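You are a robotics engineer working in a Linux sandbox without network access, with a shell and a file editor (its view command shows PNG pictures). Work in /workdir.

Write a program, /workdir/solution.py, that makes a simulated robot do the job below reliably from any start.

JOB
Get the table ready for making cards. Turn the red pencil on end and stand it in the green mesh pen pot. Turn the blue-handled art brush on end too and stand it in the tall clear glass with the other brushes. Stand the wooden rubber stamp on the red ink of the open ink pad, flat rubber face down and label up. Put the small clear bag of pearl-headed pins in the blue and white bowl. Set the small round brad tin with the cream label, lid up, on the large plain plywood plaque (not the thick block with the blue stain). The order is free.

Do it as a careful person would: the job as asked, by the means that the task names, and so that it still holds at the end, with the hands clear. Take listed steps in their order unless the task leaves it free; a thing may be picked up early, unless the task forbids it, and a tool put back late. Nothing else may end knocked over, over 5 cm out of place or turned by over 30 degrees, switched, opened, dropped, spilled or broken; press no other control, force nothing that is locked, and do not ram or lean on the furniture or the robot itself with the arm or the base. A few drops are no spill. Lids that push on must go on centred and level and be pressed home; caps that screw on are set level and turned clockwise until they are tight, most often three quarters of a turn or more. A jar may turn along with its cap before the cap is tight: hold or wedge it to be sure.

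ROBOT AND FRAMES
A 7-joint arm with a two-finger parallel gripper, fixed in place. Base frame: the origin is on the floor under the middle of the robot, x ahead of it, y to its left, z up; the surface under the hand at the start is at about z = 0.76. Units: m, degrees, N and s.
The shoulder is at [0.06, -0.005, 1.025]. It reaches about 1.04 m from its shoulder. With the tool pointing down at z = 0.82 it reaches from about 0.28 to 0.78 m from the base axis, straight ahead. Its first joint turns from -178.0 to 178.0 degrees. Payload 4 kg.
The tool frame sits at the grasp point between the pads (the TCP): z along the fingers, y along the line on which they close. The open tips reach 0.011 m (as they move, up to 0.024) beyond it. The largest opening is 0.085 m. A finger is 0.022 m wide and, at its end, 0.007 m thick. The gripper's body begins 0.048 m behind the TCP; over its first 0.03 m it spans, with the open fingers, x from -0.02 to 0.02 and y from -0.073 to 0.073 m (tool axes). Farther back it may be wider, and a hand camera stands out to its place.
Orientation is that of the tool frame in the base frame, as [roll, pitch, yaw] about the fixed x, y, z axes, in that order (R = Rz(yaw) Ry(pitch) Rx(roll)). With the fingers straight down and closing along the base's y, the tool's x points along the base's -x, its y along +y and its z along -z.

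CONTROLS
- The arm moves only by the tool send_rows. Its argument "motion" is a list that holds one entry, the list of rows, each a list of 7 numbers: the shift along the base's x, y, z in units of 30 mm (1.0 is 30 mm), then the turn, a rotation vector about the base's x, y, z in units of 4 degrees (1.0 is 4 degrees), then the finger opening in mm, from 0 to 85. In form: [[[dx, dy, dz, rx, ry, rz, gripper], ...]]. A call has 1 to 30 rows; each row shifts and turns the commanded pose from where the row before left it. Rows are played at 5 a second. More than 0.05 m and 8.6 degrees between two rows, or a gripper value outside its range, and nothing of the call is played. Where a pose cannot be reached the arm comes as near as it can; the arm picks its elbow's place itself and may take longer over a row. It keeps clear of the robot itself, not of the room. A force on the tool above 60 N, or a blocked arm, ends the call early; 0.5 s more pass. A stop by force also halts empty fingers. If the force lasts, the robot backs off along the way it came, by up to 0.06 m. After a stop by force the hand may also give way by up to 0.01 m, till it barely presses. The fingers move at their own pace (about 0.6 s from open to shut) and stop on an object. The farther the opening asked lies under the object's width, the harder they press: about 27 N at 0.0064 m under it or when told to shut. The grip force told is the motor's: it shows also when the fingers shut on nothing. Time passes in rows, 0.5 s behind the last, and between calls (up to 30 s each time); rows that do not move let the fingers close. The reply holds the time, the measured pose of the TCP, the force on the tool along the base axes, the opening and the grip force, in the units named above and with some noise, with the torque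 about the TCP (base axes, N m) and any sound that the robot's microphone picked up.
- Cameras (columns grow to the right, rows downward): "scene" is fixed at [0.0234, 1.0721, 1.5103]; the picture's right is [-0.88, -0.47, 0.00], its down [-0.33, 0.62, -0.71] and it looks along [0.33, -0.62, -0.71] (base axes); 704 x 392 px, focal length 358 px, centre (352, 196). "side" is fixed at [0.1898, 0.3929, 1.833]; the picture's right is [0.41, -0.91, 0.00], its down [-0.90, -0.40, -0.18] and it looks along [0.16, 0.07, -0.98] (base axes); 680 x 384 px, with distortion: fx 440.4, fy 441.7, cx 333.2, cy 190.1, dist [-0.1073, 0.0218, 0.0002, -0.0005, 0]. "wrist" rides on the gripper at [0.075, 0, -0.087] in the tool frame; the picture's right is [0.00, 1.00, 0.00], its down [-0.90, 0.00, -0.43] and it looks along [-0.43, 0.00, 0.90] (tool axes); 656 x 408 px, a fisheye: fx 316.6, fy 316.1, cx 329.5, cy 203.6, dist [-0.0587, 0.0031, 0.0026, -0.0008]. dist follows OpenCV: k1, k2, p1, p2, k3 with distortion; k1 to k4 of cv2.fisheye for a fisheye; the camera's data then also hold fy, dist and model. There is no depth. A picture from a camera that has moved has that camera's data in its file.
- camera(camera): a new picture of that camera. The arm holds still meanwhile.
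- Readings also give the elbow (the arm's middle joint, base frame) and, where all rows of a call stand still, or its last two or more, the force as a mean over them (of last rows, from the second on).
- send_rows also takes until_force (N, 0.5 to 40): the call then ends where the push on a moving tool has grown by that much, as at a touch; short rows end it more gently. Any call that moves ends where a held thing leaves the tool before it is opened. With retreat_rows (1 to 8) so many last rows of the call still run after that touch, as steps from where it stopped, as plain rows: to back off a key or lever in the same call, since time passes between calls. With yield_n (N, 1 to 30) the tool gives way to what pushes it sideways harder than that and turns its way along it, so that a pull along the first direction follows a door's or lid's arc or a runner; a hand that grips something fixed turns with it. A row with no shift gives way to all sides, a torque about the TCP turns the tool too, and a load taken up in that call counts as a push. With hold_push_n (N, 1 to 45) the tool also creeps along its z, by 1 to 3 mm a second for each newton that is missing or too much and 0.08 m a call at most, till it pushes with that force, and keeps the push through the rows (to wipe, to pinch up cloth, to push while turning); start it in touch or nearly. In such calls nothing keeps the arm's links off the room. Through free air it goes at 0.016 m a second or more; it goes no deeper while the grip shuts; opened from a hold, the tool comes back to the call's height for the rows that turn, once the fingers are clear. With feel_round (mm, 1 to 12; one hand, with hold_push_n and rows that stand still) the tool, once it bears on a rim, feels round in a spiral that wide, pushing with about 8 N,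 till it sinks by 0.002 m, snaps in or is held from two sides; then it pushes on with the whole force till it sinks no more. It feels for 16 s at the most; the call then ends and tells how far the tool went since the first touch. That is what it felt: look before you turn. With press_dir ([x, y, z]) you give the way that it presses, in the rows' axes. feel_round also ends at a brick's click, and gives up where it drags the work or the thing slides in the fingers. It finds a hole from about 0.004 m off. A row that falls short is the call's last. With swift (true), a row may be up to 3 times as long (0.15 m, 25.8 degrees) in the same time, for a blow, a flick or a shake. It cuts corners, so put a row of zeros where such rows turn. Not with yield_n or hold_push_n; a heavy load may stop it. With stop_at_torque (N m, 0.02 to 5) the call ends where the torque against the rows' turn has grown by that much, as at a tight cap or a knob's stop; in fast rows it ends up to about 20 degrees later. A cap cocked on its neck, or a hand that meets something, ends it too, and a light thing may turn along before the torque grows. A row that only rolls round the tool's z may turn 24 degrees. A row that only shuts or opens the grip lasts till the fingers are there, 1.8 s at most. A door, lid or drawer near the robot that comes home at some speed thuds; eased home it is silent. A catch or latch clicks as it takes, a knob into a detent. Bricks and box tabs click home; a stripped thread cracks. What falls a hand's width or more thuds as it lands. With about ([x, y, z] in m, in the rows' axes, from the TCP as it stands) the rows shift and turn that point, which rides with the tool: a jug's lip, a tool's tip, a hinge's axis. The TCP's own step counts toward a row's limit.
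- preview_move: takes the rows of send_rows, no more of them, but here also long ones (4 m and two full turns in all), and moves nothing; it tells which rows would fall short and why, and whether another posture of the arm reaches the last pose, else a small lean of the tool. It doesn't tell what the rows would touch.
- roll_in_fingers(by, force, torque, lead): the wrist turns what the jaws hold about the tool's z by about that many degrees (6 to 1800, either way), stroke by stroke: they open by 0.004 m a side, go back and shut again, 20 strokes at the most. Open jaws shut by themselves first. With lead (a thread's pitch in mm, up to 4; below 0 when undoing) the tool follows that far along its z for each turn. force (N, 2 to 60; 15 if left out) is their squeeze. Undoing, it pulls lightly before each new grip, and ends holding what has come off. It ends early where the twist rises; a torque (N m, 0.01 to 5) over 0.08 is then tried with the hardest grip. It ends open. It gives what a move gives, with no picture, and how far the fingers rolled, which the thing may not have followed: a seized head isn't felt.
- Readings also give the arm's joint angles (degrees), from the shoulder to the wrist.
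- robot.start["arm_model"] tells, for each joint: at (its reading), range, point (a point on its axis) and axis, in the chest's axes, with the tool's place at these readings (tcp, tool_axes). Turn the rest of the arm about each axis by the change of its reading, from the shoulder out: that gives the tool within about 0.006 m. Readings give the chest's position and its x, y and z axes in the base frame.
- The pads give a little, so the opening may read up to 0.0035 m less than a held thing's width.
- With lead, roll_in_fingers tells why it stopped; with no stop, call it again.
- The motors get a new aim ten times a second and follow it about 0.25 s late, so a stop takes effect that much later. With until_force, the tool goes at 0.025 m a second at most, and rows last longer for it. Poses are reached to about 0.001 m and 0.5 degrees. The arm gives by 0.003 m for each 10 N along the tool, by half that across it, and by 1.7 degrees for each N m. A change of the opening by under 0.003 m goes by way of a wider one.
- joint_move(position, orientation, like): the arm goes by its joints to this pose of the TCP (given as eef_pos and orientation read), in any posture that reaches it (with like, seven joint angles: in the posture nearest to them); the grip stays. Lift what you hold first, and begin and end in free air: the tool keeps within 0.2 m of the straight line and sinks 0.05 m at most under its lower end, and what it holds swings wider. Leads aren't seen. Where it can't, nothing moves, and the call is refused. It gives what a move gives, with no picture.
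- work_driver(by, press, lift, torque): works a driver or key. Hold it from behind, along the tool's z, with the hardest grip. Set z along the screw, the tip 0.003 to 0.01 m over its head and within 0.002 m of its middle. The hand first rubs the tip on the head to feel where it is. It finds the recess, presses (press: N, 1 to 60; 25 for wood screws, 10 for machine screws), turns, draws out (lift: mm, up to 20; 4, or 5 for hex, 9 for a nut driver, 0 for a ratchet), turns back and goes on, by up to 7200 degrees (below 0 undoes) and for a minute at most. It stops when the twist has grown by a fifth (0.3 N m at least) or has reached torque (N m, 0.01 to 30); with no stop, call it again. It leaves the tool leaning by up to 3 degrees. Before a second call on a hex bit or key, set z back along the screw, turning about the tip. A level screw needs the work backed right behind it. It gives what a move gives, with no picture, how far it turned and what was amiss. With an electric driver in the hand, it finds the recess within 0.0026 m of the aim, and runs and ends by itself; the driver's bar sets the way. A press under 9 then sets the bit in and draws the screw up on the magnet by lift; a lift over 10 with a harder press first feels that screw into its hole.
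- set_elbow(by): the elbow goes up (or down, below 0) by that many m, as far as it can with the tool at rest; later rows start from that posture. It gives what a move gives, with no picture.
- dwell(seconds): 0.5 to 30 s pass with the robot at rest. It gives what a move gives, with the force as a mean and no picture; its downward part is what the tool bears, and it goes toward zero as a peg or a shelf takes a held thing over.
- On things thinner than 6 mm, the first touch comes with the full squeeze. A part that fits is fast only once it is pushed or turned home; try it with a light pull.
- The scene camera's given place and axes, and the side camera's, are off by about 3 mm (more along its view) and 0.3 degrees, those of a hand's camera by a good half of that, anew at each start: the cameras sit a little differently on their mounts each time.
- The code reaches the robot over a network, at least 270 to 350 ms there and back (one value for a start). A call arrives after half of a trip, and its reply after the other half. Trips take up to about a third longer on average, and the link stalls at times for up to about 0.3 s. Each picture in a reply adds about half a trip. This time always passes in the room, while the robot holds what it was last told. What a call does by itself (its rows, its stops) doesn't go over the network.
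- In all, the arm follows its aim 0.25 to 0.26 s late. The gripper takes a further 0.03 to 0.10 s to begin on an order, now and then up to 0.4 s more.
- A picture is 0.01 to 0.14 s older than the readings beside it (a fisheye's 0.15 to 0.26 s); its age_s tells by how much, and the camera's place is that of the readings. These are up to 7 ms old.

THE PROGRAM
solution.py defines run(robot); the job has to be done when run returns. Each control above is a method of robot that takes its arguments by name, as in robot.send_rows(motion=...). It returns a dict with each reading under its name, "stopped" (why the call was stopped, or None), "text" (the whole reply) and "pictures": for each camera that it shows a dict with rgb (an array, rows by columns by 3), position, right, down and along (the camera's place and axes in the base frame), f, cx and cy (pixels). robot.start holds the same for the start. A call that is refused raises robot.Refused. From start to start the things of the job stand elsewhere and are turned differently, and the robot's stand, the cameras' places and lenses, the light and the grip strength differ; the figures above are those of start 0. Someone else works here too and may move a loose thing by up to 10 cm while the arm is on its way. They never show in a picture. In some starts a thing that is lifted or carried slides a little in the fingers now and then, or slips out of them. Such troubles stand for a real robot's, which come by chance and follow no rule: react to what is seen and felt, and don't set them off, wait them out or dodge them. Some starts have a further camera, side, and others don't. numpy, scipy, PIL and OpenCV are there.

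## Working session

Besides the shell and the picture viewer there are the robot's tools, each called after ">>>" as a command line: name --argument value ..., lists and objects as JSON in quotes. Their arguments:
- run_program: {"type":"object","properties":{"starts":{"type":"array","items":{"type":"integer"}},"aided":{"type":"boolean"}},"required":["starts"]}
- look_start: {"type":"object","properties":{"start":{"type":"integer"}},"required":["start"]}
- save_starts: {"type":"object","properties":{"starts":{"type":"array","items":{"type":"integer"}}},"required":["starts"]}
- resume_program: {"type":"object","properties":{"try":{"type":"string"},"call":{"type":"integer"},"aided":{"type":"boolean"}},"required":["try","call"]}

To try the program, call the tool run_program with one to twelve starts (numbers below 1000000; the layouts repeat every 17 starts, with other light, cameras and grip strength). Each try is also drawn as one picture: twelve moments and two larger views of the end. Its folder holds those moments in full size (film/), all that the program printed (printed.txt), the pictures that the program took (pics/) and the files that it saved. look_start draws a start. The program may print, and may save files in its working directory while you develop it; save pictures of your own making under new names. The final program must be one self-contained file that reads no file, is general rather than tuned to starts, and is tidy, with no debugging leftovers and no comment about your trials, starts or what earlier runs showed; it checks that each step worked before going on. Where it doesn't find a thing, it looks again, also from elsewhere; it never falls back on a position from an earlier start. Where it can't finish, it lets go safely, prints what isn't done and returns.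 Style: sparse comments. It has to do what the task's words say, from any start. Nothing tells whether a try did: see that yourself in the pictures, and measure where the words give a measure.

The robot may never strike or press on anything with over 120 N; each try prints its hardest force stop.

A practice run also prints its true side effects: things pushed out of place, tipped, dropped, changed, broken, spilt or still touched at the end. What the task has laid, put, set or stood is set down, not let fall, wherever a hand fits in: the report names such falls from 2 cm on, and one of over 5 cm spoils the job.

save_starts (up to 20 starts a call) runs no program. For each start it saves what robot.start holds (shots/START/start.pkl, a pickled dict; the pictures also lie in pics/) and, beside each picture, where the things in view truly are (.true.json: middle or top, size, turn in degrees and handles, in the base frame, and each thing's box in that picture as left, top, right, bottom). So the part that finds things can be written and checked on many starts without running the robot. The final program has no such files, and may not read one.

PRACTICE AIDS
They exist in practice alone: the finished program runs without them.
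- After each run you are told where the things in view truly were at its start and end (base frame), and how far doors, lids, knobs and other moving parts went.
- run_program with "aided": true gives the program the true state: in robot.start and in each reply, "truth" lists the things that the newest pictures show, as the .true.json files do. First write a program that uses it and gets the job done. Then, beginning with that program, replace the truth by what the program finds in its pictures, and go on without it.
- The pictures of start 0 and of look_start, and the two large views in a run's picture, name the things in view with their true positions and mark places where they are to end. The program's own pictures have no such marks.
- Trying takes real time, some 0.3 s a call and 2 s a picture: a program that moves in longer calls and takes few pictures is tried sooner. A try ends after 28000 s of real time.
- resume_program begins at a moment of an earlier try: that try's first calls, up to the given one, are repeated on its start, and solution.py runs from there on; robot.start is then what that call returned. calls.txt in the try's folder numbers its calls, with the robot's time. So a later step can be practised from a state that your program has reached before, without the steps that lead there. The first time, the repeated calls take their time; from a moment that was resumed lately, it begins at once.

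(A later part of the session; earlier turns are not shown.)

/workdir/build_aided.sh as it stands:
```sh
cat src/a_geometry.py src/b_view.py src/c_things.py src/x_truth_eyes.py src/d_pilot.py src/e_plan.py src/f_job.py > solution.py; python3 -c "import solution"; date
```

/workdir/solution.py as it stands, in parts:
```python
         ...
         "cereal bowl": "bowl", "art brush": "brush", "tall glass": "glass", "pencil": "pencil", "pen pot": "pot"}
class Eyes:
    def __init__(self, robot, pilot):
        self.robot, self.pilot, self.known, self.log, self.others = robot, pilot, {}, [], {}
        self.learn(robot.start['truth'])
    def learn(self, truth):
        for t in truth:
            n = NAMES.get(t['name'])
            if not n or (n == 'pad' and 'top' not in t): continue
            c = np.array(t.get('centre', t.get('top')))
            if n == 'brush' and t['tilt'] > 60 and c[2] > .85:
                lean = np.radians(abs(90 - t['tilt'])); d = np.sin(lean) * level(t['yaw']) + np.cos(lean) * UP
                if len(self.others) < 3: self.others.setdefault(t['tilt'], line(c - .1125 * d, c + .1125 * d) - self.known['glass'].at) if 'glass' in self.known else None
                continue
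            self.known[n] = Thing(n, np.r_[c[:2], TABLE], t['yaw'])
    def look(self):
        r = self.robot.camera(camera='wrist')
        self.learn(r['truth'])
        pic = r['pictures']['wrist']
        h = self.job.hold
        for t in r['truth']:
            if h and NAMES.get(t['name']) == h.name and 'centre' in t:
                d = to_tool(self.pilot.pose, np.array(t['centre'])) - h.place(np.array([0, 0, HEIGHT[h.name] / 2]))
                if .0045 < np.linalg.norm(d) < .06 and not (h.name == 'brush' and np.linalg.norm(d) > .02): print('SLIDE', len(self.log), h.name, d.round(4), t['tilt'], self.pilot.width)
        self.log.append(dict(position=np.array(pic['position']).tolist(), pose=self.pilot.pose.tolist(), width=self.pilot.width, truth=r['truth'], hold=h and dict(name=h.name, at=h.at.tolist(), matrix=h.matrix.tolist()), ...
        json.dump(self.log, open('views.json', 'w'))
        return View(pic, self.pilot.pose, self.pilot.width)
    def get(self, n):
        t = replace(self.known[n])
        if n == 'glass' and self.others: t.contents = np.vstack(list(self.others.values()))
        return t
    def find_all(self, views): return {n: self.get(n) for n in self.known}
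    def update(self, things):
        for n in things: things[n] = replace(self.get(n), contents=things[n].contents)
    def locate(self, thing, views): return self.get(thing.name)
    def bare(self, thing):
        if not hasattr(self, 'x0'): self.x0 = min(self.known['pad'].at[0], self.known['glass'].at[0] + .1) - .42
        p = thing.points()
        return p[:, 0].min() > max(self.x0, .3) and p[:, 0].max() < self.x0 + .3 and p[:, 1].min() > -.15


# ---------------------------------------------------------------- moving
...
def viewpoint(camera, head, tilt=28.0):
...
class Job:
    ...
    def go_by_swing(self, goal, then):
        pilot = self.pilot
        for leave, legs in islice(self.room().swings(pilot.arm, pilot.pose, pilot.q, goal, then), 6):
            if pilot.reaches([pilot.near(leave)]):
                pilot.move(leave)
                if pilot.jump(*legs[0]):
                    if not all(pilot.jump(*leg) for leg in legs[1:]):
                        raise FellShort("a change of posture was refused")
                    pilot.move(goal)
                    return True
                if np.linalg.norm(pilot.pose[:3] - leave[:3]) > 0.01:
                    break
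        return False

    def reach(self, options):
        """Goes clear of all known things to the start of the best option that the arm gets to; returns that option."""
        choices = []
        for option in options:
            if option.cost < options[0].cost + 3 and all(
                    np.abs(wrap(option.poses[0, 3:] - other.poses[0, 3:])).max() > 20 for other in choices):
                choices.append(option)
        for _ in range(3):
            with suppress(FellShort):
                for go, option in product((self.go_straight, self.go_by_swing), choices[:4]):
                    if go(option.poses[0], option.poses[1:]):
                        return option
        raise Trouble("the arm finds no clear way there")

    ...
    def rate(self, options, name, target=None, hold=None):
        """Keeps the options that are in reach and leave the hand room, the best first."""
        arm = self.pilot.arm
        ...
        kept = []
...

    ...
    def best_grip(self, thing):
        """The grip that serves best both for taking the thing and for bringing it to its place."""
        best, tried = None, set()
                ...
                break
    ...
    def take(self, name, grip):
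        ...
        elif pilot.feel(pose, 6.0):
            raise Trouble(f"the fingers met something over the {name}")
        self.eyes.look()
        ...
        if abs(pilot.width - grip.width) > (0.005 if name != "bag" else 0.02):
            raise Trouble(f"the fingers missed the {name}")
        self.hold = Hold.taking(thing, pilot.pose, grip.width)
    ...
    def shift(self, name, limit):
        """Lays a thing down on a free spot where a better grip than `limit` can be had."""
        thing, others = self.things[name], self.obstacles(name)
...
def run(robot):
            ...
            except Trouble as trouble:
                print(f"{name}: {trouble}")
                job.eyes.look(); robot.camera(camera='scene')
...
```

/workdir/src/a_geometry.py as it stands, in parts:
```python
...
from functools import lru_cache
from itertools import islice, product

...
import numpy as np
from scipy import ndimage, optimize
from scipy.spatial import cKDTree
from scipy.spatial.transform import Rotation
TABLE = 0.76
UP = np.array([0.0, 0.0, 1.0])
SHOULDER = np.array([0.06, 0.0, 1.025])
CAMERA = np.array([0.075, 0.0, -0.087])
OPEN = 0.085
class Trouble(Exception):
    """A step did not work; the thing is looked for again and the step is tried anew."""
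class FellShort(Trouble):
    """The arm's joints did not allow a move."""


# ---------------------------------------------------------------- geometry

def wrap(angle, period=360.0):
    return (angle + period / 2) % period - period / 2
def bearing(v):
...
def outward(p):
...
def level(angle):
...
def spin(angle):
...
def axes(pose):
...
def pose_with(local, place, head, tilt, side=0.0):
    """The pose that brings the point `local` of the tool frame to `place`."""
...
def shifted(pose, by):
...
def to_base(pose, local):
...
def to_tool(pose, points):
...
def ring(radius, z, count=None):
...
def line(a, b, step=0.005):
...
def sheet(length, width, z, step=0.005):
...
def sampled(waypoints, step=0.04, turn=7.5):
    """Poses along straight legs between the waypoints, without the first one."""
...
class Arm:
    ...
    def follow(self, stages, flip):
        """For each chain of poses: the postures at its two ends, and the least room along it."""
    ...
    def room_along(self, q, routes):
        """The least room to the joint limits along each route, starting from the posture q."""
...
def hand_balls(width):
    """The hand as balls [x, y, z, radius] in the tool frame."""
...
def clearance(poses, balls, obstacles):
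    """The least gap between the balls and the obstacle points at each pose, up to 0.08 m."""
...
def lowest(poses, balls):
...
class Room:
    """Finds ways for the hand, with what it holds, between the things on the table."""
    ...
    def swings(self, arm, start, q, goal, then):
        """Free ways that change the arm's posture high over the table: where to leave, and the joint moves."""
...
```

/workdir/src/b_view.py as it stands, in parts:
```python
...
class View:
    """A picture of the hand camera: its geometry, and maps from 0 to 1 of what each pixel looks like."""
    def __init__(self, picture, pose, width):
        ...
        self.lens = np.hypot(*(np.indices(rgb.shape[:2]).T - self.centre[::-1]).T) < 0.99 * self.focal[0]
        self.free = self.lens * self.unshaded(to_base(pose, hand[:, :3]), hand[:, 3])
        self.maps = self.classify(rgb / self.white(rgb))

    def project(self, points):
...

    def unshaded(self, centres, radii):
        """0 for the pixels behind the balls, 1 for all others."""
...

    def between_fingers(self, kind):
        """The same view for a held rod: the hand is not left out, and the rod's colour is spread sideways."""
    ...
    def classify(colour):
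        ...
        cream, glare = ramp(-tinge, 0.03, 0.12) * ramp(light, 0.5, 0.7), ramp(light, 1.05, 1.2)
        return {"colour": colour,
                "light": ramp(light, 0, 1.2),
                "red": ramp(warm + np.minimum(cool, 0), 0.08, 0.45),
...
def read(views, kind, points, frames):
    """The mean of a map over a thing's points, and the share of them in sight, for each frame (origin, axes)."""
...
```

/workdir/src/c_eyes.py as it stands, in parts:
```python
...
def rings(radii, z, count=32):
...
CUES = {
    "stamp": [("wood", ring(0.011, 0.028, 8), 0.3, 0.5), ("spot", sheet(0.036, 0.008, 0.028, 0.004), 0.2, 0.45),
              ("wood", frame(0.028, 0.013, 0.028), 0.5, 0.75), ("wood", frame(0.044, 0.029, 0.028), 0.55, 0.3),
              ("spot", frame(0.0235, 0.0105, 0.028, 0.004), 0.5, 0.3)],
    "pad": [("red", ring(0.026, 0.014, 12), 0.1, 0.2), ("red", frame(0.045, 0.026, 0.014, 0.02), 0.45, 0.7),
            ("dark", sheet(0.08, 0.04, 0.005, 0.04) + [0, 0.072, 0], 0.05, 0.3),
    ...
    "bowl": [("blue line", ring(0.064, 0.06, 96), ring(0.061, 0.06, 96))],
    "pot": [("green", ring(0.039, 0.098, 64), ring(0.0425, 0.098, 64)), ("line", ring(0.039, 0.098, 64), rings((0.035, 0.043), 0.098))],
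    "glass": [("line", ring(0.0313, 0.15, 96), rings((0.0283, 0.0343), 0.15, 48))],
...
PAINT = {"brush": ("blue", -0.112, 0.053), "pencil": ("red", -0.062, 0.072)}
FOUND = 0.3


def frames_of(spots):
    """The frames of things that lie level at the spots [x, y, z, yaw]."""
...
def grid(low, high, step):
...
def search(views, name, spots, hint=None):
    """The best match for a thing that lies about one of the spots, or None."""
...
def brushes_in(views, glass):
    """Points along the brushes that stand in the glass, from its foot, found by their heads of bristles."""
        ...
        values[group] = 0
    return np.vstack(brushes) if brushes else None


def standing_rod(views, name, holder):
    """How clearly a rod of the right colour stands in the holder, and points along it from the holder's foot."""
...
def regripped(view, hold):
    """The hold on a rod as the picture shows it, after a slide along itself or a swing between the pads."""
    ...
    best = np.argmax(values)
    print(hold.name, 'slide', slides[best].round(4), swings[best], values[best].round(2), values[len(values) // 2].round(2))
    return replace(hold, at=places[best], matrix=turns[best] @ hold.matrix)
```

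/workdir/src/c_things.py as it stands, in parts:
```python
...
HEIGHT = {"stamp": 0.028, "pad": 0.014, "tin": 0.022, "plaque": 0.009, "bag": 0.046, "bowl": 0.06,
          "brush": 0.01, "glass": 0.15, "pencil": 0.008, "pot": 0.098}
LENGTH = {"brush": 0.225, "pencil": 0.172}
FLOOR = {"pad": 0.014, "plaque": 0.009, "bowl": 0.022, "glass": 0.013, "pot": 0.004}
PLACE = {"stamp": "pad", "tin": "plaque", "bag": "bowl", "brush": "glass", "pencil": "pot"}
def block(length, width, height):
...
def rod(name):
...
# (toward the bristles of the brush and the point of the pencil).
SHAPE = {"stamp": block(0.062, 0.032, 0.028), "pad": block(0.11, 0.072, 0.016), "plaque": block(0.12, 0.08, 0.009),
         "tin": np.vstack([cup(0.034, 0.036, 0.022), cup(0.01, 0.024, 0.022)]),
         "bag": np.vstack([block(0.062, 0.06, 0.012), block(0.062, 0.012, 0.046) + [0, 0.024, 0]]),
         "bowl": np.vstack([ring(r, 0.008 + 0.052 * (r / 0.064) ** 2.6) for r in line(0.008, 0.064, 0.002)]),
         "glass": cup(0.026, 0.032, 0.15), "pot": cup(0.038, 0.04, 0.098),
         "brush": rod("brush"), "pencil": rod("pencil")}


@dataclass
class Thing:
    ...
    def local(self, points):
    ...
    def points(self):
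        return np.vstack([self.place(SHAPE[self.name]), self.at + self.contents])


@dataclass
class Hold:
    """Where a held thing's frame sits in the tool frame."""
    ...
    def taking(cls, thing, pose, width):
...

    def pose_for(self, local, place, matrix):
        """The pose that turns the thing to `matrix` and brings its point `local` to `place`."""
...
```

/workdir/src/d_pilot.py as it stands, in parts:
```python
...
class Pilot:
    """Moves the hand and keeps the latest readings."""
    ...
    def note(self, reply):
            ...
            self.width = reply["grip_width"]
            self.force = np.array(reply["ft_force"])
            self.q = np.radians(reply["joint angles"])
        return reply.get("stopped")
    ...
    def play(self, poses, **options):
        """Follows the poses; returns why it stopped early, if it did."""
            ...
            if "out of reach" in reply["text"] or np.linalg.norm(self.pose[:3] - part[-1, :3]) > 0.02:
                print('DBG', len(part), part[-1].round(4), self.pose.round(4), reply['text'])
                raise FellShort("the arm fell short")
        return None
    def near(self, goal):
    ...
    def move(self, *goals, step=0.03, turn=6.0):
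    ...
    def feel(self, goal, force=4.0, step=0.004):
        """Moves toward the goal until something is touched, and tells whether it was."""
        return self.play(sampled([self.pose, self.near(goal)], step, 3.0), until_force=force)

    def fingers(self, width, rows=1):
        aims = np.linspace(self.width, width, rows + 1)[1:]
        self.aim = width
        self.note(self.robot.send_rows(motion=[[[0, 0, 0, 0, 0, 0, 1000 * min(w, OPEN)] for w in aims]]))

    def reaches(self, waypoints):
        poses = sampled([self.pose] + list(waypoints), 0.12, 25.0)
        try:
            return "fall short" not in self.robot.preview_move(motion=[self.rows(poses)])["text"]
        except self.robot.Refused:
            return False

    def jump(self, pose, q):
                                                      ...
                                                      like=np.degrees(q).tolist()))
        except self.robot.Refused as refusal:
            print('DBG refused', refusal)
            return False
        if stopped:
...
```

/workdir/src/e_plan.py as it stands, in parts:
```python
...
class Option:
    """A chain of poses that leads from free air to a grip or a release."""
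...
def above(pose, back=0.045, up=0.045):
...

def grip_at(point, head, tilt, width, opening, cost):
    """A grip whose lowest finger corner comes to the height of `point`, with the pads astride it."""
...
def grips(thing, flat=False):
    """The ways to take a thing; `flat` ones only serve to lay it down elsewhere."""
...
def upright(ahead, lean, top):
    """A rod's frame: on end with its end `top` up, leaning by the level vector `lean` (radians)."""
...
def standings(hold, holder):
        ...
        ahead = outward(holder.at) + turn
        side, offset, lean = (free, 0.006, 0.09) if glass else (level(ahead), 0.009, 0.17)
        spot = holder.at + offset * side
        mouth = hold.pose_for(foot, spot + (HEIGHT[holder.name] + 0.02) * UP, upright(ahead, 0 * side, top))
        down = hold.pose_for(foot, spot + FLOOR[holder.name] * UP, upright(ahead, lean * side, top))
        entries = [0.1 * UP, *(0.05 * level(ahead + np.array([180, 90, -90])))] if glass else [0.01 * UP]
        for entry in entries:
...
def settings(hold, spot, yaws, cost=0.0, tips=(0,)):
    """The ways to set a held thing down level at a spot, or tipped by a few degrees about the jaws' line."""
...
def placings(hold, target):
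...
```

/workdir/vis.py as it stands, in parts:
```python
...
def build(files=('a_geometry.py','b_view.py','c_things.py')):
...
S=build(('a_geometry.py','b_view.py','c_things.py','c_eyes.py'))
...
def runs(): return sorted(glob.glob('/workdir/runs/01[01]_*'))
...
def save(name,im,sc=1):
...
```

```bash
cd /workdir && export OMP_NUM_THREADS=1 OPENBLAS_NUM_THREADS=1 && python3 - <<'EOF'
p='src/b_view.py'; s=open(p).read()
a=s.index('    def unshaded('); b=s.index('    def between_fingers(')
s=s[:a]+'''    def pixels_across(self, size, places):
        return (self.focal[0] * size / np.linalg.norm(places - self.position, axis=-1)).astype(int) + 1

    def behind(self, points):
        """The same view, without the pixels that a thing with these points hides."""
        view, outline = copy(self), cv2.convexHull(self.project(points).astype(np.int32))
        view.free = cv2.fillConvexPoly(self.free.copy(), outline, 0)
        cv2.polylines(view.free, [outline], True, 0, int(self.pixels_across(0.013, points.mean(0))))
        return view

'''+s[b:]
s=s.replace('''        self.free = self.lens * self.unshaded(to_base(pose, hand[:, :3]), hand[:, 3])
''','''        self.free, centres = self.lens.astype(np.float32), to_base(pose, hand[:, :3])
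        for pixel, radius in zip(self.project(centres).astype(int), self.pixels_across(hand[:, 3] + 0.0025, centres)):
            cv2.circle(self.free, pixel.tolist(), int(radius), 0, -1)
''')
s=s.replace('''        return {"colour": colour,
                "light"''','''        return {"light"''')
open(p,'w').write(s)

p='src/c_things.py'; s=open(p).read()
s=s.replace('''SHAPE = {"stamp": block(0.062, 0.032, 0.028), "pad": block(0.11, 0.072, 0.016), "plaque": block(0.12, 0.08, 0.009),
''','''SHAPE = {"stamp": block(0.062, 0.032, 0.028), "plaque": block(0.12, 0.08, 0.009),
         "pad": np.vstack([block(0.11, 0.072, 0.016), sheet(0.11, 0.072, 0.008) + [0, 0.072, 0]]),
''')
s=s.replace('''         "brush": rod("brush"), "pencil": rod("pencil")}
''','''         "brush": rod("brush"), "pencil": rod("pencil")}
# The room that the brushes in the glass may take up, till they have been looked at.
CROWN = np.vstack([ring(0.035, z) for z in line(0.15, 0.245, 0.01)])
''')
s=s.replace('''        return np.vstack([self.place(SHAPE[self.name]), self.at + self.contents])
''','''        return np.vstack([self.place(SHAPE[self.name]), self.at + self.contents])

    def apart(self, other):
        return np.linalg.norm((self.place(SHAPE[self.name]) - other.place(SHAPE[self.name]))[:, :2], axis=1).max()
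''')
s=s.replace('''    def pose_for(self, local, place, matrix):''','''    def points(self, pose):
        return to_base(pose, self.place(SHAPE[self.name]))

    def frame(self, pose):
        return to_base(pose, self.at[None])[0], axes(pose) @ self.matrix

    def pose_for(self, local, place, matrix):''')
open(p,'w').write(s)

p='src/c_eyes.py'; s=open(p).read()
s=s.replace('''"pot": [("green", ring(0.039, 0.098, 64), ring(0.0425, 0.098, 64)), ("line", ring(0.039, 0.098, 64), rings((0.035, 0.043), 0.098))],''',
'''"pot": [("green", ring(0.039, 0.096, 64), ring(0.0425, 0.096, 64)),
            ("line", ring(0.039, 0.096, 64), rings((0.035, 0.043), 0.096))],''')
s=s.replace("    print(hold.name, 'slide', slides[best].round(4), swings[best], values[best].round(2), values[len(values) // 2].round(2))\n    return replace(hold, at=places[best], matrix=turns[best] @ hold.matrix)",
"    print('    ', hold.name, 'slide', slides[best].round(4), swings[best], values[best].round(2), values[len(values) // 2].round(2))  # dev\n    return replace(hold, at=places[best], matrix=turns[best] @ hold.matrix) if values[best] > 1.3 else hold")
s=s.replace("    return np.vstack(brushes) if brushes else None\n","    print('     heads', [b[-5].round(3).tolist() for b in brushes])  # dev\n    return np.vstack(brushes + [np.zeros((0, 3))])\n")
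s=s.replace('FOUND = 0.3\n','SEAT = {"pad": (0.05, 0.033), "plaque": (0.058, 0.038), "bowl": (0.035, 0.035)}\nFOUND = 0.3\n')
s+='''

class Eyes:
    """Takes pictures with the hand camera and keeps track of where the things are."""

    def __init__(self, robot, pilot):
        self.robot, self.pilot = robot, pilot
        self.things = {}
        self.unfit = None

    def look(self):
        reply = self.robot.camera(camera="wrist")
        dev_log(self, reply)  # dev
        return View(reply["pictures"]["wrist"], self.pilot.pose, self.pilot.width)

    def seated(self, name, spots):
        """Raises the spots on the pad, on the plaque and in the bowl to the height at which a thing rests there."""
        for seat, half in SEAT.items():
            if name in PLACE and seat in self.things:
                on = (np.abs(self.things[seat].local(spots[:, :3])[:, :2]) < half).all(1)
                spots[on, 2] = TABLE + FLOOR[seat]
        return spots

    def uncovered(self, name, views):
        """The views without what is hidden by a thing that has been set on this one."""
        for load, seat in PLACE.items():
            if seat == name and load in self.things and name in self.things and self.things[load].at[2] > TABLE + 0.004:
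                views = [view.behind(self.things[load].points()) for view in views]
        return views

    def keep(self, found):
        known = self.things.get(found.name)
        if known:
            period = 180 if found.name in ("stamp", "plaque") else 360
            found.yaw, found.contents = known.yaw + wrap(found.yaw - known.yaw, period), known.contents
        elif found.name == "glass":
            found.contents = CROWN
        self.things[found.name] = found

    def find(self, name, views):
        """Looks for a thing all over the table, and tells whether it was found."""
        spots = grid((0.1, -0.5), (1.0, 1.0), 0.003)
        spots = spots[np.linalg.norm(spots[:, :2] - SHOULDER[:2], axis=1) < 0.98]
        found = search(self.uncovered(name, views), name, self.seated(name, spots))
        print('     find', name, found and (found.spot().round(3).tolist(), round(float(found.score), 2), round(float(found.seen), 2), round(float(found.sharp), 2)))  # dev
        if found:
            self.keep(found)
        return found is not None

    def locate(self, name, views):
        """The thing as the views show it near its last known place; at a new place it has to be in full sight."""
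        known = self.things[name]
        spots = self.seated(name, grid(known.at - 0.13, known.at + 0.13, 0.003))
        found = search(self.uncovered(name, views), name, spots, known)
        if found and (np.linalg.norm((found.at - known.at)[:2]) < 0.012 or found.score > 0.5 and found.seen > 0.7):
            return found
        return None

    def refresh(self, name, views):
        """Notes where the thing is now; returns how far that is from its last known place, or None if unseen."""
        known, found = self.things[name], self.locate(name, views)
        print('     refresh', name, found and (found.spot().round(3).tolist(), round(float(found.score), 2), round(float(found.seen), 2), round(float(found.sharp), 2), round(1000 * float(np.linalg.norm(found.at - known.at)), 1)))  # dev
        if found is None:
            return None
        self.keep(found)
        return found.apart(known)

    def watch(self, view, *but):
        """Notes the other things nearby that the view shows at a new place, and tells whether there were any."""
        moved = False
        for name, known in list(self.things.items()):
            if name not in but and np.linalg.norm(known.at - view.position) < 0.5:
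                found = self.locate(name, [view])
                if found and np.linalg.norm(found.at - known.at) > 0.03:
                    print('     watch', name, known.at.round(3), found.at.round(3))  # dev
                    self.keep(found)
                    moved = True
        return moved

    def chart(self, views):
        """Notes where there is no bare table to lay a thing on, leaving aside the known things."""
        spots = grid((0.0, -0.6), (1.1, 1.1), 0.01)
        plain, share = read(views, "plain", sheet(0.008, 0.008, 0, 0.008), frames_of(spots))
        known = cKDTree(np.vstack([thing.points()[:, :2] for thing in self.things.values()] + [SHOULDER[:2]]))
        self.unfit = cKDTree(spots[(plain * share < 0.55) & (known.query(spots[:, :2])[0] > 0.025), :2])

    def bare(self, thing):
        return self.unfit.query(thing.points()[:, :2])[0].min() > 0.015

    def in_place(self, name, views):
        """Whether the views of its place show the thing there as it is meant to be."""
        target = self.things[PLACE[name]]
        if name in LENGTH:
            clearness, body = standing_rod(views, name, target)
            print('     standing', name, round(float(clearness), 2), body[[0, -1]].round(3).tolist())  # dev
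            if clearness > 0.4:
                self.things.pop(name, None)
                target.contents = np.vstack([target.contents, body])
            return clearness > 0.4
        if name == "bag":
            filled = read(views, "spot", rings((0.006, 0.016, 0.026), 0.032), frames_of(target.spot()[None]))[0][0]
            print('     filled', round(float(filled), 2))  # dev
            return filled > 0.12
        if name not in self.things or self.refresh(name, views) is None:
            return False
        offsets = np.abs(target.local(self.things[name].place(SHAPE[name]))[:, :2]).max(0)
        print('     offsets', name, offsets.round(4))  # dev
        return (offsets < ((0.05, 0.031) if name == "stamp" else (0.064, 0.048))).all()
'''
open(p,'w').write(s)

p='src/d_pilot.py'; s=open(p).read()
s=s.replace("                print('DBG', len(part), part[-1].round(4), self.pose.round(4), reply['text'])\n","                print('DBG', len(part), part[-1].round(4), self.pose.round(4), reply['text'])  # dev\n")
s=s.replace("        except self.robot.Refused as refusal:\n            print('DBG refused', refusal)\n","        except self.robot.Refused:\n            print('DBG refused', sys.exc_info()[1])  # dev\n")
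s=s.replace("            self.force = np.array(reply[\"ft_force\"])\n","            self.force, self.time = np.array(reply[\"ft_force\"]), reply.get('time_s')  # dev\n")
s=s.replace('''        """Moves toward the goal until something is touched, and tells whether it was."""
        return self.play(sampled([self.pose, self.near(goal)], step, 3.0), until_force=force)
''','''        """Moves toward the goal until something is touched, and tells whether it was."""
        stopped = self.play(sampled([self.pose, self.near(goal)], step, 3.0), until_force=force)
        if stopped: print('     feel:', stopped, (self.pose - self.near(goal))[:3].round(4), self.force)  # dev
        return bool(stopped)

    def land(self, goal, force):
        """Lowers the hand till it touches near the goal; returns how far above the goal that was, or None."""
        touched = self.feel(shifted(goal, 0.005 * UP), force + 1) or self.feel(shifted(goal, -0.014 * UP), force, 0.0012)
        return self.pose[2] - goal[2] if touched else None
''')
open(p,'w').write(s)

p='src/e_plan.py'; s=open(p).read()
s=s.replace('''        side, offset, lean = (free, 0.006, 0.09) if glass else (level(ahead), 0.009, 0.17)
        spot = holder.at + offset * side
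        mouth = hold.pose_for(foot, spot + (HEIGHT[holder.name] + 0.02) * UP, upright(ahead, 0 * side, top))
        down = hold.pose_for(foot, spot + FLOOR[holder.name] * UP, upright(ahead, lean * side, top))
''','''        side, offset, lean = (free, 0.006, 0.09) if glass else (level(ahead), 0.021, 0.1)
        mouth = hold.pose_for(foot, holder.at + 0.006 * side + (HEIGHT[holder.name] + 0.02) * UP, upright(ahead, 0 * side, top))
        down = hold.pose_for(foot, holder.at + offset * side + FLOOR[holder.name] * UP, upright(ahead, lean * side, top))
''')
s=s.replace('''def grip_at(''','''def viewpoint(camera, head, tilt):
    return pose_with(CAMERA, np.array(camera, float), head, tilt)


def viewpoints(thing, tall):
    """The places to look at a thing from close by; those from which `tall` points hide it cost more."""
    height = {"glass": 0.45, "pot": 0.34}.get(thing.name, 0.29 if thing.name in LENGTH else 0.26)
    options = []
    for back, turn, more in product((0.13, 0.19) if thing.name == "glass" else (-0.03, 0.02, 0.08, 0.14, 0.2),
                                    (0, -45, 45), (0, 0.07, 0.14)):
        head, middle = outward(thing.at) + turn, thing.at + HEIGHT[thing.name] * UP
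        camera = thing.at - back * level(head) + (height + more) * UP
        tilt = 16 + np.degrees(np.arctan2(back, camera[2] - middle[2]))
        hidden = tall.query(line(middle, camera))[0].min() < 0.025
        options.append(Option(viewpoint(camera, head, tilt)[None], OPEN,
                              8 * abs(back - 0.02) + abs(turn) / 70 + 10 * more + 2 * hidden))
    return options


def grip_at(''',1)
open(p,'w').write(s)
EOF
cat > src/f_job.py <<'EOF'


# ---------------------------------------------------------------- the job

# Two rounds of views over the whole table: the camera's x and y, its head and its tilt.
SURVEYS = [[viewpoint((x, y, 1.22), head, tilt) for x, y, head, tilt in views] for views in (
    ((0.33, 0.62, 90, 28), (0.38, 0.34, 90, 28), (0.4, 0.06, 90, 28), (0.42, -0.2, 70, 28), (0.62, 0.0, 20, 28),
     (0.56, 0.36, 40, 28)),
    ((0.42, 0.66, 55, 35), (0.22, 0.56, 70, 20), (0.5, 0.46, 40, 38), (0.38, 0.24, 35, 14), (0.58, 0.18, 20, 38),
     (0.46, -0.08, 0, 18)))]


class Hand:
    """Gets the hand, with what it holds, about the table and has it look at things."""

    def __init__(self, robot):
        self.pilot = Pilot(robot)
        self.eyes = Eyes(robot, self.pilot)
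        self.things = self.eyes.things
        self.hold = None
        self.far = 0.6
        self.surveys = cycle(SURVEYS)

    def obstacles(self, *but):
        points = [thing.points() for name, thing in self.things.items() if name not in but]
        return cKDTree(np.vstack(points + [np.zeros((1, 3))]))

    def room(self):
        hold = self.hold
        balls = np.vstack([hand_balls(hold.width), hold.balls()]) if hold else hand_balls(self.pilot.aim)
        return Room(balls, self.obstacles(hold and hold.name), self.far)

    def go_straight(self, goal, then):
        pilot = self.pilot
        routes = self.room().routes(pilot.pose, pilot.near(goal))
        if not routes:
            return False
        wholes = [route + [np.r_[p[:3], route[-1][3] + wrap(p[3] - route[-1][3]), p[4:]] for p in then] for route in routes]
        asked = Counter()
        for i in np.argsort(pilot.arm.room_along(pilot.q, wholes) < 0, kind="stable"):
            way = round(routes[i][-1][3])
            asked[way] += 1
            if asked[way] <= 3 and pilot.reaches(wholes[i][1:]):
                pilot.follow(sampled(routes[i], *((0.03, 6.0) if self.hold else (0.045, 8.0))))
                return True
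        return False

    def go_by_swing(self, goal, then):
        pilot = self.pilot
        for leave, legs in islice(self.room().swings(pilot.arm, pilot.pose, pilot.q, goal, then), 6):
            if pilot.reaches([pilot.near(leave)]):
                pilot.move(leave)
                print('     swing', len(legs))  # dev
                if pilot.jump(*legs[0]):
                    if not all(pilot.jump(*leg) for leg in legs[1:]):
                        raise FellShort("a change of posture was refused")
                    pilot.move(goal)
                    return True
                if np.linalg.norm(pilot.pose[:3] - leave[:3]) > 0.01:
                    break
        return False

    def reach(self, options):
        """Goes clear of all known things to the start of the best option that the arm gets to; returns that option."""
        choices = []
        for option in options:
            if option.cost < options[0].cost + 3 and all(
                    np.abs(wrap(option.poses[0, 3:] - other.poses[0, 3:])).max() > 20 for other in choices):
                choices.append(option)
        for _ in range(3):
            with suppress(FellShort):
                for go, option in product((self.go_straight, self.go_by_swing), choices[:4]):
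                    if go(option.poses[0], option.poses[1:]):
                        return option
        raise NoWay("the arm finds no clear way")

    def rate(self, options, name, target=None, hold=None):
        """Keeps the options that are in reach and leave the hand room, the best first."""
        if not options:
            return []
        arm = self.pilot.arm
        _, postures, rooms = arm.postures(np.swapaxes([option.poses for option in options], 0, 1))
        others = self.obstacles(name, target)
        own = cKDTree(self.things[target].points()) if target in ("bowl", "glass", "pot") else None
        kept = []
        for option, room, forearm in zip(options, rooms, arm.forearm(postures)):
            if room < 3:
                continue
            balls = hand_balls(option.opening)
            gap = min(clearance(option.poses, balls, others).min(), others.query(forearm)[0].min() - 0.06)
            close = clearance(sampled(option.poses, 0.03), balls, own).min() if own else 1.0
            if hold:
                gap = min(gap, clearance(option.poses[:1], hold.balls(), others)[0], lowest(option.poses[:1], hold.balls())[0] - TABLE)
            if hold and own and name in LENGTH:
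                gap = min(gap, clearance(sampled(option.poses[:3], 0.01), hold.balls(), own).min())
            if gap < 0.003 or close < -0.006:
                continue
            beyond = max(0, to_base(option.poses[-1], balls[:, :3])[:, 0].max() - self.far)
            cost = max(0, 15 - room) / 6 + 100 * max(0, 0.025 - gap) + 200 * max(0, 0.015 - close) + 10 * beyond
            kept.append(replace(option, cost=option.cost + cost))
        return sorted(kept, key=lambda option: option.cost)

    def check_hold(self):
        """Notes where the held thing has slipped out of the fingers, if it has."""
        hold = self.hold
        if hold and self.pilot.width < 0.0025:
            place, matrix = hold.frame(self.pilot.pose)
            self.things[hold.name] = Thing(hold.name, np.r_[place[:2], TABLE], bearing(matrix[:, 0]))
            self.hold = None
            raise Trouble(f"the {hold.name} has slipped out of the fingers")

    def look(self):
        """A picture, and the same without what the held thing hides."""
        self.check_hold()
        view = self.eyes.look()
        return view, view.behind(self.hold.points(self.pilot.pose)) if self.hold else view

    def look_from(self, options):
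        if not self.hold:
            self.pilot.aim = OPEN
        option = self.reach(options)
        if not self.hold and self.pilot.width < OPEN - 0.004:
            self.pilot.fingers(OPEN)
        return option, self.look()[1]

    def survey(self, names):
        """Looks over the whole table for the things, a second time from elsewhere for those not found."""
        for poses in islice(self.surveys, 2):
            views = []
            for pose in poses:
                options = [Option(shifted(pose, rise * UP)[None], OPEN, 10 * rise) for rise in (0, 0.06, 0.12)]
                with suppress(NoWay):
                    views.append(self.look_from(self.rate(options, self.hold and self.hold.name, hold=self.hold)
                                                or options[:not self.hold])[1])
            names = [name for name in names if not (views and self.eyes.find(name, views))]
            self.far = max([self.far] + [thing.at[0] for thing in self.things.values()])
            if self.eyes.unfit is None and views:
                self.eyes.chart(views)
            if not names:
                return
        raise Trouble(f"not found: {', '.join(names)}")

    def inspect(self, name, count=1):
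        """Finds a thing from close by, trying other sides and then the whole table; returns `count` views of it."""
        held, lost = self.hold and self.hold.name, name not in self.things
        for _ in range(3):
            if lost:
                self.survey([name])
            tall = self.obstacles(*(other for other in self.things if other == name or HEIGHT[other] < 0.05))
            options, views, moved = self.rate(viewpoints(self.things[name], tall), held, hold=self.hold), [], None
            while options and len(views) < max(count, 2) and moved is None:
                chosen, view = self.look_from(options)
                self.eyes.watch(view, name, held)
                views.append(view)
                options = [option for option in options
                           if np.linalg.norm(to_base(option.poses[0], CAMERA[None])[0, :2] - view.position[:2]) > 0.08]
                if len(views) >= count or not options:
                    moved = self.eyes.refresh(name, views[-count:])
            lost = moved is None
            if not lost and np.linalg.norm(self.things[name].at - view.position) < 0.6 and moved < 0.04:
                return views[-count:]
        raise Trouble(f"the {name} cannot be made out")


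class Job(Hand):
    """Takes each thing, brings it to its place and checks that it is there."""

    def __init__(self, robot):
        super().__init__(robot)
        self.trusting = False

    def ways_to_place(self, hold):
        target = self.things[PLACE[hold.name]]
        return self.rate(placings(hold, target), hold.name, target.name, hold)

    def best_grip(self, thing):
        """The grip that serves best both for taking the thing and for bringing it to its place."""
        best, tried = None, set()
        seat = PLACE[thing.name] if thing.at[2] > TABLE + 0.004 else None
        for grip in self.rate(grips(thing), thing.name, seat):
            if best and grip.cost > best.cost:
                break
            kind = (round(grip.poses[-1, 4]), grip.width)
            if kind in tried:
                continue
            tried.add(kind)
            ways = self.ways_to_place(Hold.taking(thing, grip.poses[-1], grip.width))
            if ways and (best is None or grip.cost + ways[0].cost < best.cost):
                best = replace(grip, cost=grip.cost + ways[0].cost)
        return best

    def confirm(self, name, view, slack):
        """Checks that the view shows the thing where it was thought to be, and the others too."""
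        moved = self.eyes.refresh(name, [view])
        others = self.eyes.watch(view, name, self.hold and self.hold.name)
        if moved is None and not self.trusting:
            raise Trouble(f"the {name} is not seen where it was")
        if others or (moved or 0) > slack:
            raise Trouble("things have been moved")

    def take(self, name, grip):
        pilot, planned = self.pilot, Hold.taking(self.things[name], grip.poses[-1], grip.width)
        pilot.aim = OPEN if grip.opening > 0.04 else 0.06
        self.reach([grip])
        self.confirm(name, self.look()[1], 0.02)
        pose = planned.pose_for(np.zeros(3), self.things[name].at, spin(self.things[name].yaw))
        pilot.aim = grip.opening
        try:
            pilot.move(above(pose, 0.035, 0.035))
            if pilot.feel(above(pose, 0.012, 0.012), 6.0):
                raise Trouble(f"the fingers met something over the {name}")
            self.confirm(name, self.look()[1], 0.012)
            if name in LENGTH:
                if (pilot.land(pose, 3.0) or 0) > 0.005:
                    raise Trouble(f"the fingers met something beside the {name}")
                pilot.move(shifted(pilot.pose, 0.0008 * UP))
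            elif pilot.feel(pose, 6.0) and pilot.pose[2] > pose[2] + 0.005:
                raise Trouble(f"the fingers met something beside the {name}")
            self.confirm(name, self.look()[1], 0.012)
            pilot.fingers(0.0, 4)
            print('     width', name, pilot.width, pilot.force, 'tilt', pilot.pose[4].round(1))  # dev
            if abs(pilot.width - grip.width) > (0.02 if name == "bag" else 0.005):
                raise Trouble(f"the fingers missed the {name}")
        except Trouble:
            pilot.fingers(grip.opening, 2)
            pilot.move(above(pilot.pose, 0.015, 0.03), above(pilot.pose), step=0.015)
            raise
        self.hold = Hold.taking(self.things[name], pilot.pose, grip.width)
        self.hold.at[1] = planned.at[1]
        pilot.move(shifted(pilot.pose, 0.012 * UP), step=0.006)
        pilot.move(shifted(pilot.pose, 0.04 * UP), step=0.015)
        self.check_hold()

    def aligned(self, way):
        """The way, corrected by a new look at the place and at how a rod sits in the fingers."""
        hold, (whole, rest) = self.hold, self.look()
        target = self.things[PLACE[hold.name]]
        if hold.name in LENGTH:
            self.hold = regripped(whole, hold)
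            rest = whole.behind(self.hold.points(self.pilot.pose))
        self.confirm(target.name, rest, 0.018)
        if np.linalg.norm(self.hold.points(way.poses[0]) - hold.points(way.poses[0]), axis=1).max() > 0.02:
            raise Trouble(f"the {hold.name} has slid in the fingers")
        poses = [self.hold.pose_for(np.zeros(3), *hold.frame(pose)) for pose in way.poses]
        return replace(way, poses=shifted(poses, self.things[target.name].at - target.at))

    def release(self, opening):
        hold = self.hold
        place, matrix = hold.frame(self.pilot.pose)
        self.pilot.fingers(opening, 4)
        self.things[hold.name], self.hold = Thing(hold.name, place, bearing(matrix[:, 0])), None
        self.things[hold.name].at[2] = self.eyes.seated(hold.name, np.r_[place[:2], TABLE, 0][None])[0, 2]

    def set_down(self, way, on_target=False):
        pilot, name = self.pilot, self.hold.name
        if on_target:
            way = self.aligned(way)
            pilot.move(way.poses[0])
        try:
            early = pilot.feel(way.poses[1], 4.0)
            if on_target and not early:
                way = self.aligned(way)
                pilot.move(way.poses[1])
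            height = pilot.land(way.poses[2], 3.0)
            print('     landed', name, height)  # dev
            if height is None or height > 0.02:
                raise Trouble(f"the {name} did not come to rest where it should")
            if on_target:
                self.confirm(PLACE[name], self.look()[1], 0.012)
            self.check_hold()
        except Trouble:
            pilot.move(shifted(pilot.pose, (way.poses[0, 2] - pilot.pose[2]) * UP), step=0.015)
            raise
        self.release(way.opening)
        pilot.move(above(pilot.pose, 0.01, 0.02), above(pilot.pose, 0.04, 0.07), step=0.015)

    def stand(self, way):
        pilot, name = self.pilot, self.hold.name
        way = self.aligned(way)
        try:
            for stage in (1, 2):
                pilot.move(way.poses[stage], step=0.015)
                way = self.aligned(way)
            pilot.move(way.poses[2])
            if pilot.feel(way.poses[3], 2.5):
                raise Trouble(f"the {name} met something at the mouth of the {PLACE[name]}")
            way = self.aligned(way)
            height = pilot.land(way.poses[4], 2.5)
            print('     landed', name, height)  # dev
            if height is None or height > 0.02:
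                raise Trouble(f"the {name} did not come to rest in the {PLACE[name]}")
            self.confirm(PLACE[name], self.look()[1], 0.012)
        except Trouble:
            pilot.move(shifted(pilot.pose, max(0, way.poses[2, 2] - pilot.pose[2]) * UP), way.poses[1], step=0.012)
            raise
        holder = self.things[PLACE[name]]
        holder.contents = np.vstack([holder.contents, self.hold.points(pilot.pose) - holder.at])
        self.release(way.opening)
        del self.things[name]
        pilot.move(above(pilot.pose, 0.03, 0.0), above(pilot.pose, 0.07, 0.03), step=0.012)

    def study(self, target):
        """Looks at a thing's place from close by; for the glass, also at where the brushes stand in it."""
        views = self.inspect(target, 3 if target == "glass" else 1)
        if target == "glass":
            self.things[target].contents = brushes_in(views, self.things[target])

    def deliver(self, name):
        """Brings the held thing to its place, and finds that place anew if it is not as expected."""
        for tries in range(4):
            self.trusting = tries > 1
            way = self.reach(self.ways_to_place(self.hold))
            print('   way', way.poses[-1].round(3), round(way.cost, 2), np.degrees(self.pilot.q).round())  # dev
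            try:
                return self.stand(way) if name in LENGTH else self.set_down(way, on_target=True)
            except Trouble as trouble:
                if not self.hold:
                    raise
                print(f"{name}: {trouble}")
                self.pilot.fingers(0.0)
                self.check_hold()
                self.study(PLACE[name])
        raise Trouble(f"the {name} could not be put in its place")

    def free_spots(self, thing):
        """The thing at other spots and turns where the table is bare, with their costs, the nearest first."""
        others, spots = self.obstacles(thing.name), []
        for dx, dy, turn in product(np.linspace(-0.24, 0.24, 9), np.linspace(-0.24, 0.24, 9), range(-180, 180, 30)):
            moved = replace(thing, at=np.r_[thing.at[:2] + [dx, dy], TABLE], yaw=thing.yaw + turn)
            if self.eyes.bare(moved) and others.query(moved.points())[0].min() > 0.03:
                spots.append((4 * np.hypot(dx, dy) + abs(turn) / 200, moved))
        return sorted(spots, key=lambda spot: spot[0])

    def shift(self, name, limit):
        """Lays a thing down on a free spot where a better grip than `limit` can be had."""
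        thing = self.things[name]
        firsts = self.rate(grips(thing, flat=True), name)[:4]
        for _, moved in self.free_spots(thing)[:150 * bool(firsts)]:
            if not any(grip.cost < 0.8 for grip in self.rate(grips(moved), name)):
                continue
            for first in firsts:
                ways = self.rate(settings(Hold.taking(thing, first.poses[-1], first.width), moved.at, [moved.yaw]), name)
                second = ways and ways[0].cost < 2.5 and self.best_grip(moved)
                if second and second.cost < limit:
                    print('   shift', name, limit, moved.spot().round(3), second.cost)  # dev
                    self.take(name, first)
                    self.set_down(self.reach(settings(self.hold, moved.at, [moved.yaw])))
                    return True
        return False

    def put_back(self):
        """Sets the held thing down where it was taken or on a bare spot; failing that, right below the hand."""
        thing = self.things[self.hold.name]
        spots = [(0.0, thing)] + self.free_spots(thing)[:60]
        with suppress(Trouble):
            ways = [way for cost, spot in spots for way in settings(self.hold, spot.at, [spot.yaw], cost)]
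            self.set_down(self.reach(self.rate(ways, thing.name, hold=self.hold)))
        if self.hold:
            with suppress(Trouble):
                self.pilot.feel(np.r_[self.pilot.pose[:2], TABLE, self.pilot.pose[3:]], 3.0)
            self.release(min(OPEN, self.hold.width + 0.016))
            self.pilot.move(above(self.pilot.pose))

    def recover(self):
        """Gets the hand empty after a step that went wrong."""
        with suppress(Trouble):
            if self.hold:
                self.pilot.fingers(0.0)
                self.check_hold()
                self.put_back()

    def bring(self, name):
        if name == "brush" or PLACE[name] not in self.things:
            self.study(PLACE[name])
        self.inspect(name)
        grip = self.best_grip(self.things[name])
        fair = 5.5 if name == "bag" else 4.0
        if (grip is None or grip.cost > fair) and self.shift(name, grip.cost - 1 if grip else np.inf):
            self.inspect(name)
            grip = self.best_grip(self.things[name])
        if grip is None:
            raise NoWay(f"there is no room to take the {name} and bring it to its place")
        print('   grip', name, grip.poses[-1].round(3), round(grip.cost, 2), self.pilot.time)  # dev
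        self.take(name, grip)
        self.deliver(name)

    def in_place(self, name):
        thing, target = self.things.get(name), self.things.get(PLACE[name])
        if thing and target and np.linalg.norm(thing.at - target.at) > 0.1:
            return False
        return (self.eyes.in_place(name, self.inspect(PLACE[name]))
                or self.eyes.in_place(name, self.inspect(PLACE[name], 2)[1:]))

    def settle(self, name):
        """Works at a thing till it is seen in its place, and tells whether it is."""
        for tries in range(7):
            self.trusting = tries > 2
            try:
                if self.in_place(name):
                    return True
                if tries < 6:
                    self.bring(name)
            except Trouble as trouble:
                print(f"{name}: {trouble}")
                self.recover()
        return False


def run(robot):
    job = Job(robot)
    dev_start(job)  # dev
    with suppress(Trouble):
        job.survey(list(CUES))
    for name in PLACE:
        job.settle(name)
    left = [name for name in reversed(PLACE) if not job.settle(name)]
    with suppress(Trouble):
        job.pilot.move(shifted(job.pilot.pose, 0.05 * UP))
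    for name in left:
        print(f"Not done: the {name} is not in its place at the {PLACE[name]}.")
    if not left:
        print("All five things are in their places.")
EOF
cat > src/x_dev.py <<'EOF'


import json, sys, builtins
np.set_printoptions(suppress=True, linewidth=200)
DEV = dict(log=[])
NAMES = {"rubber stamp": "stamp", "ink pad": "pad", "round brad tin": "tin", "plywood plaque": "plaque", "bag of pearl pins": "bag",
         "cereal bowl": "bowl", "art brush": "brush", "tall glass": "glass", "pencil": "pencil", "pen pot": "pot"}
def print(*a):
    if a[0].startswith(' '):
        with open('dev.txt', 'a') as f: builtins.print(f"[{len(DEV['log']) - 1}]", *a, file=f)
    else:
        builtins.print(f"[{len(DEV['log']) - 1}]", *a)
        with open('dev.txt', 'a') as f: builtins.print(f"[{len(DEV['log']) - 1}] !!!", *a, file=f)
def dev_start(job): DEV['job'] = job
def dev_log(eyes, r):
    job = DEV['job']; h = job.hold; pic = r['pictures']['wrist']; pilot = eyes.pilot
    for t in r.get('truth', []):
        if h and NAMES.get(t['name']) == h.name and 'centre' in t:
            d = to_tool(pilot.pose, np.array(t['centre'])) - h.place(np.array([0, 0, HEIGHT[h.name] / 2]))
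            if .006 < np.linalg.norm(d) < .06 and not (h.name == 'brush' and np.linalg.norm(d) > .02): print('     TRUE SLIDE', h.name, d.round(4), t['tilt'], pilot.width)
    tag = '/'.join(sys._getframe(i).f_code.co_name for i in (3, 4, 5))
    DEV['log'].append(dict(pose=pilot.pose.tolist(), width=pilot.width, time=pilot.time, truth=r.get('truth', []), tag=tag,
        hold=h and dict(name=h.name, at=h.at.tolist(), matrix=h.matrix.tolist()), things={n: t.spot().tolist() for n, t in eyes.things.items()},
        pic={k: np.array(v).tolist() for k, v in pic.items() if k != 'rgb'}))
    json.dump(DEV['log'], open('views.json', 'w'))
EOF
python3 - <<'EOF'
p='/workdir/src/a_geometry.py'; s=open(p).read()
s=s.replace("from itertools import islice, product","from itertools import cycle, islice, product").replace("from scipy import ndimage, optimize\n","")
s=s.replace('''    """The arm's joints did not allow a move."""
''','''    """The arm's joints did not allow a move."""


class NoWay(Trouble):
    """No free way was found for a move."""
''')
open(p,'w').write(s)
EOF
cat > build.sh <<'EOF'
#!/bin/bash
# build.sh dev | final
cd /workdir
F="src/a_geometry.py src/b_view.py src/c_things.py src/c_eyes.py src/d_pilot.py src/e_plan.py src/f_job.py"
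if [ "$1" = dev ]; then cat $F src/x_dev.py > solution.py; else cat $F | grep -v '# dev$' > solution.py; fi
python3 -c "import solution" && wc -l solution.py && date
EOF
chmod +x build.sh; ./build.sh dev
cat > t12.py <<'EOF'
from vis import *
class P: pass
ims=[]
for r in runs()[4:12]:
    V=load(r); W=[view(v) for v in V[:6]]; L={}
    for v in V[:6]: L.update(v['L'])
    e=S.Eyes(None,None)
    for n,t in L.items(): e.things[n]=S.Thing(n,np.r_[t[:2],.76],t[2])
    e.chart(W)
    im=np.ones((110*2,170*2,3),np.float32)
    for p in e.unfit.data: im[219-2*int(round(p[0]*100))-1:220-2*int(round(p[0]*100)),338-2*int(round((p[1]+.6)*100)):340-2*int(round((p[1]+.6)*100))]=.3
    for t in e.things.values():
        for p in t.points(): im[219-int(p[0]*200),339-int((p[1]+.6)*200)]=(1,0,0)
    ims.append(im)
save('a.png',grid(ims,4))
EOF
python3 t12.py
```

```text
1556 solution.py
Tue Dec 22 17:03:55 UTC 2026
```

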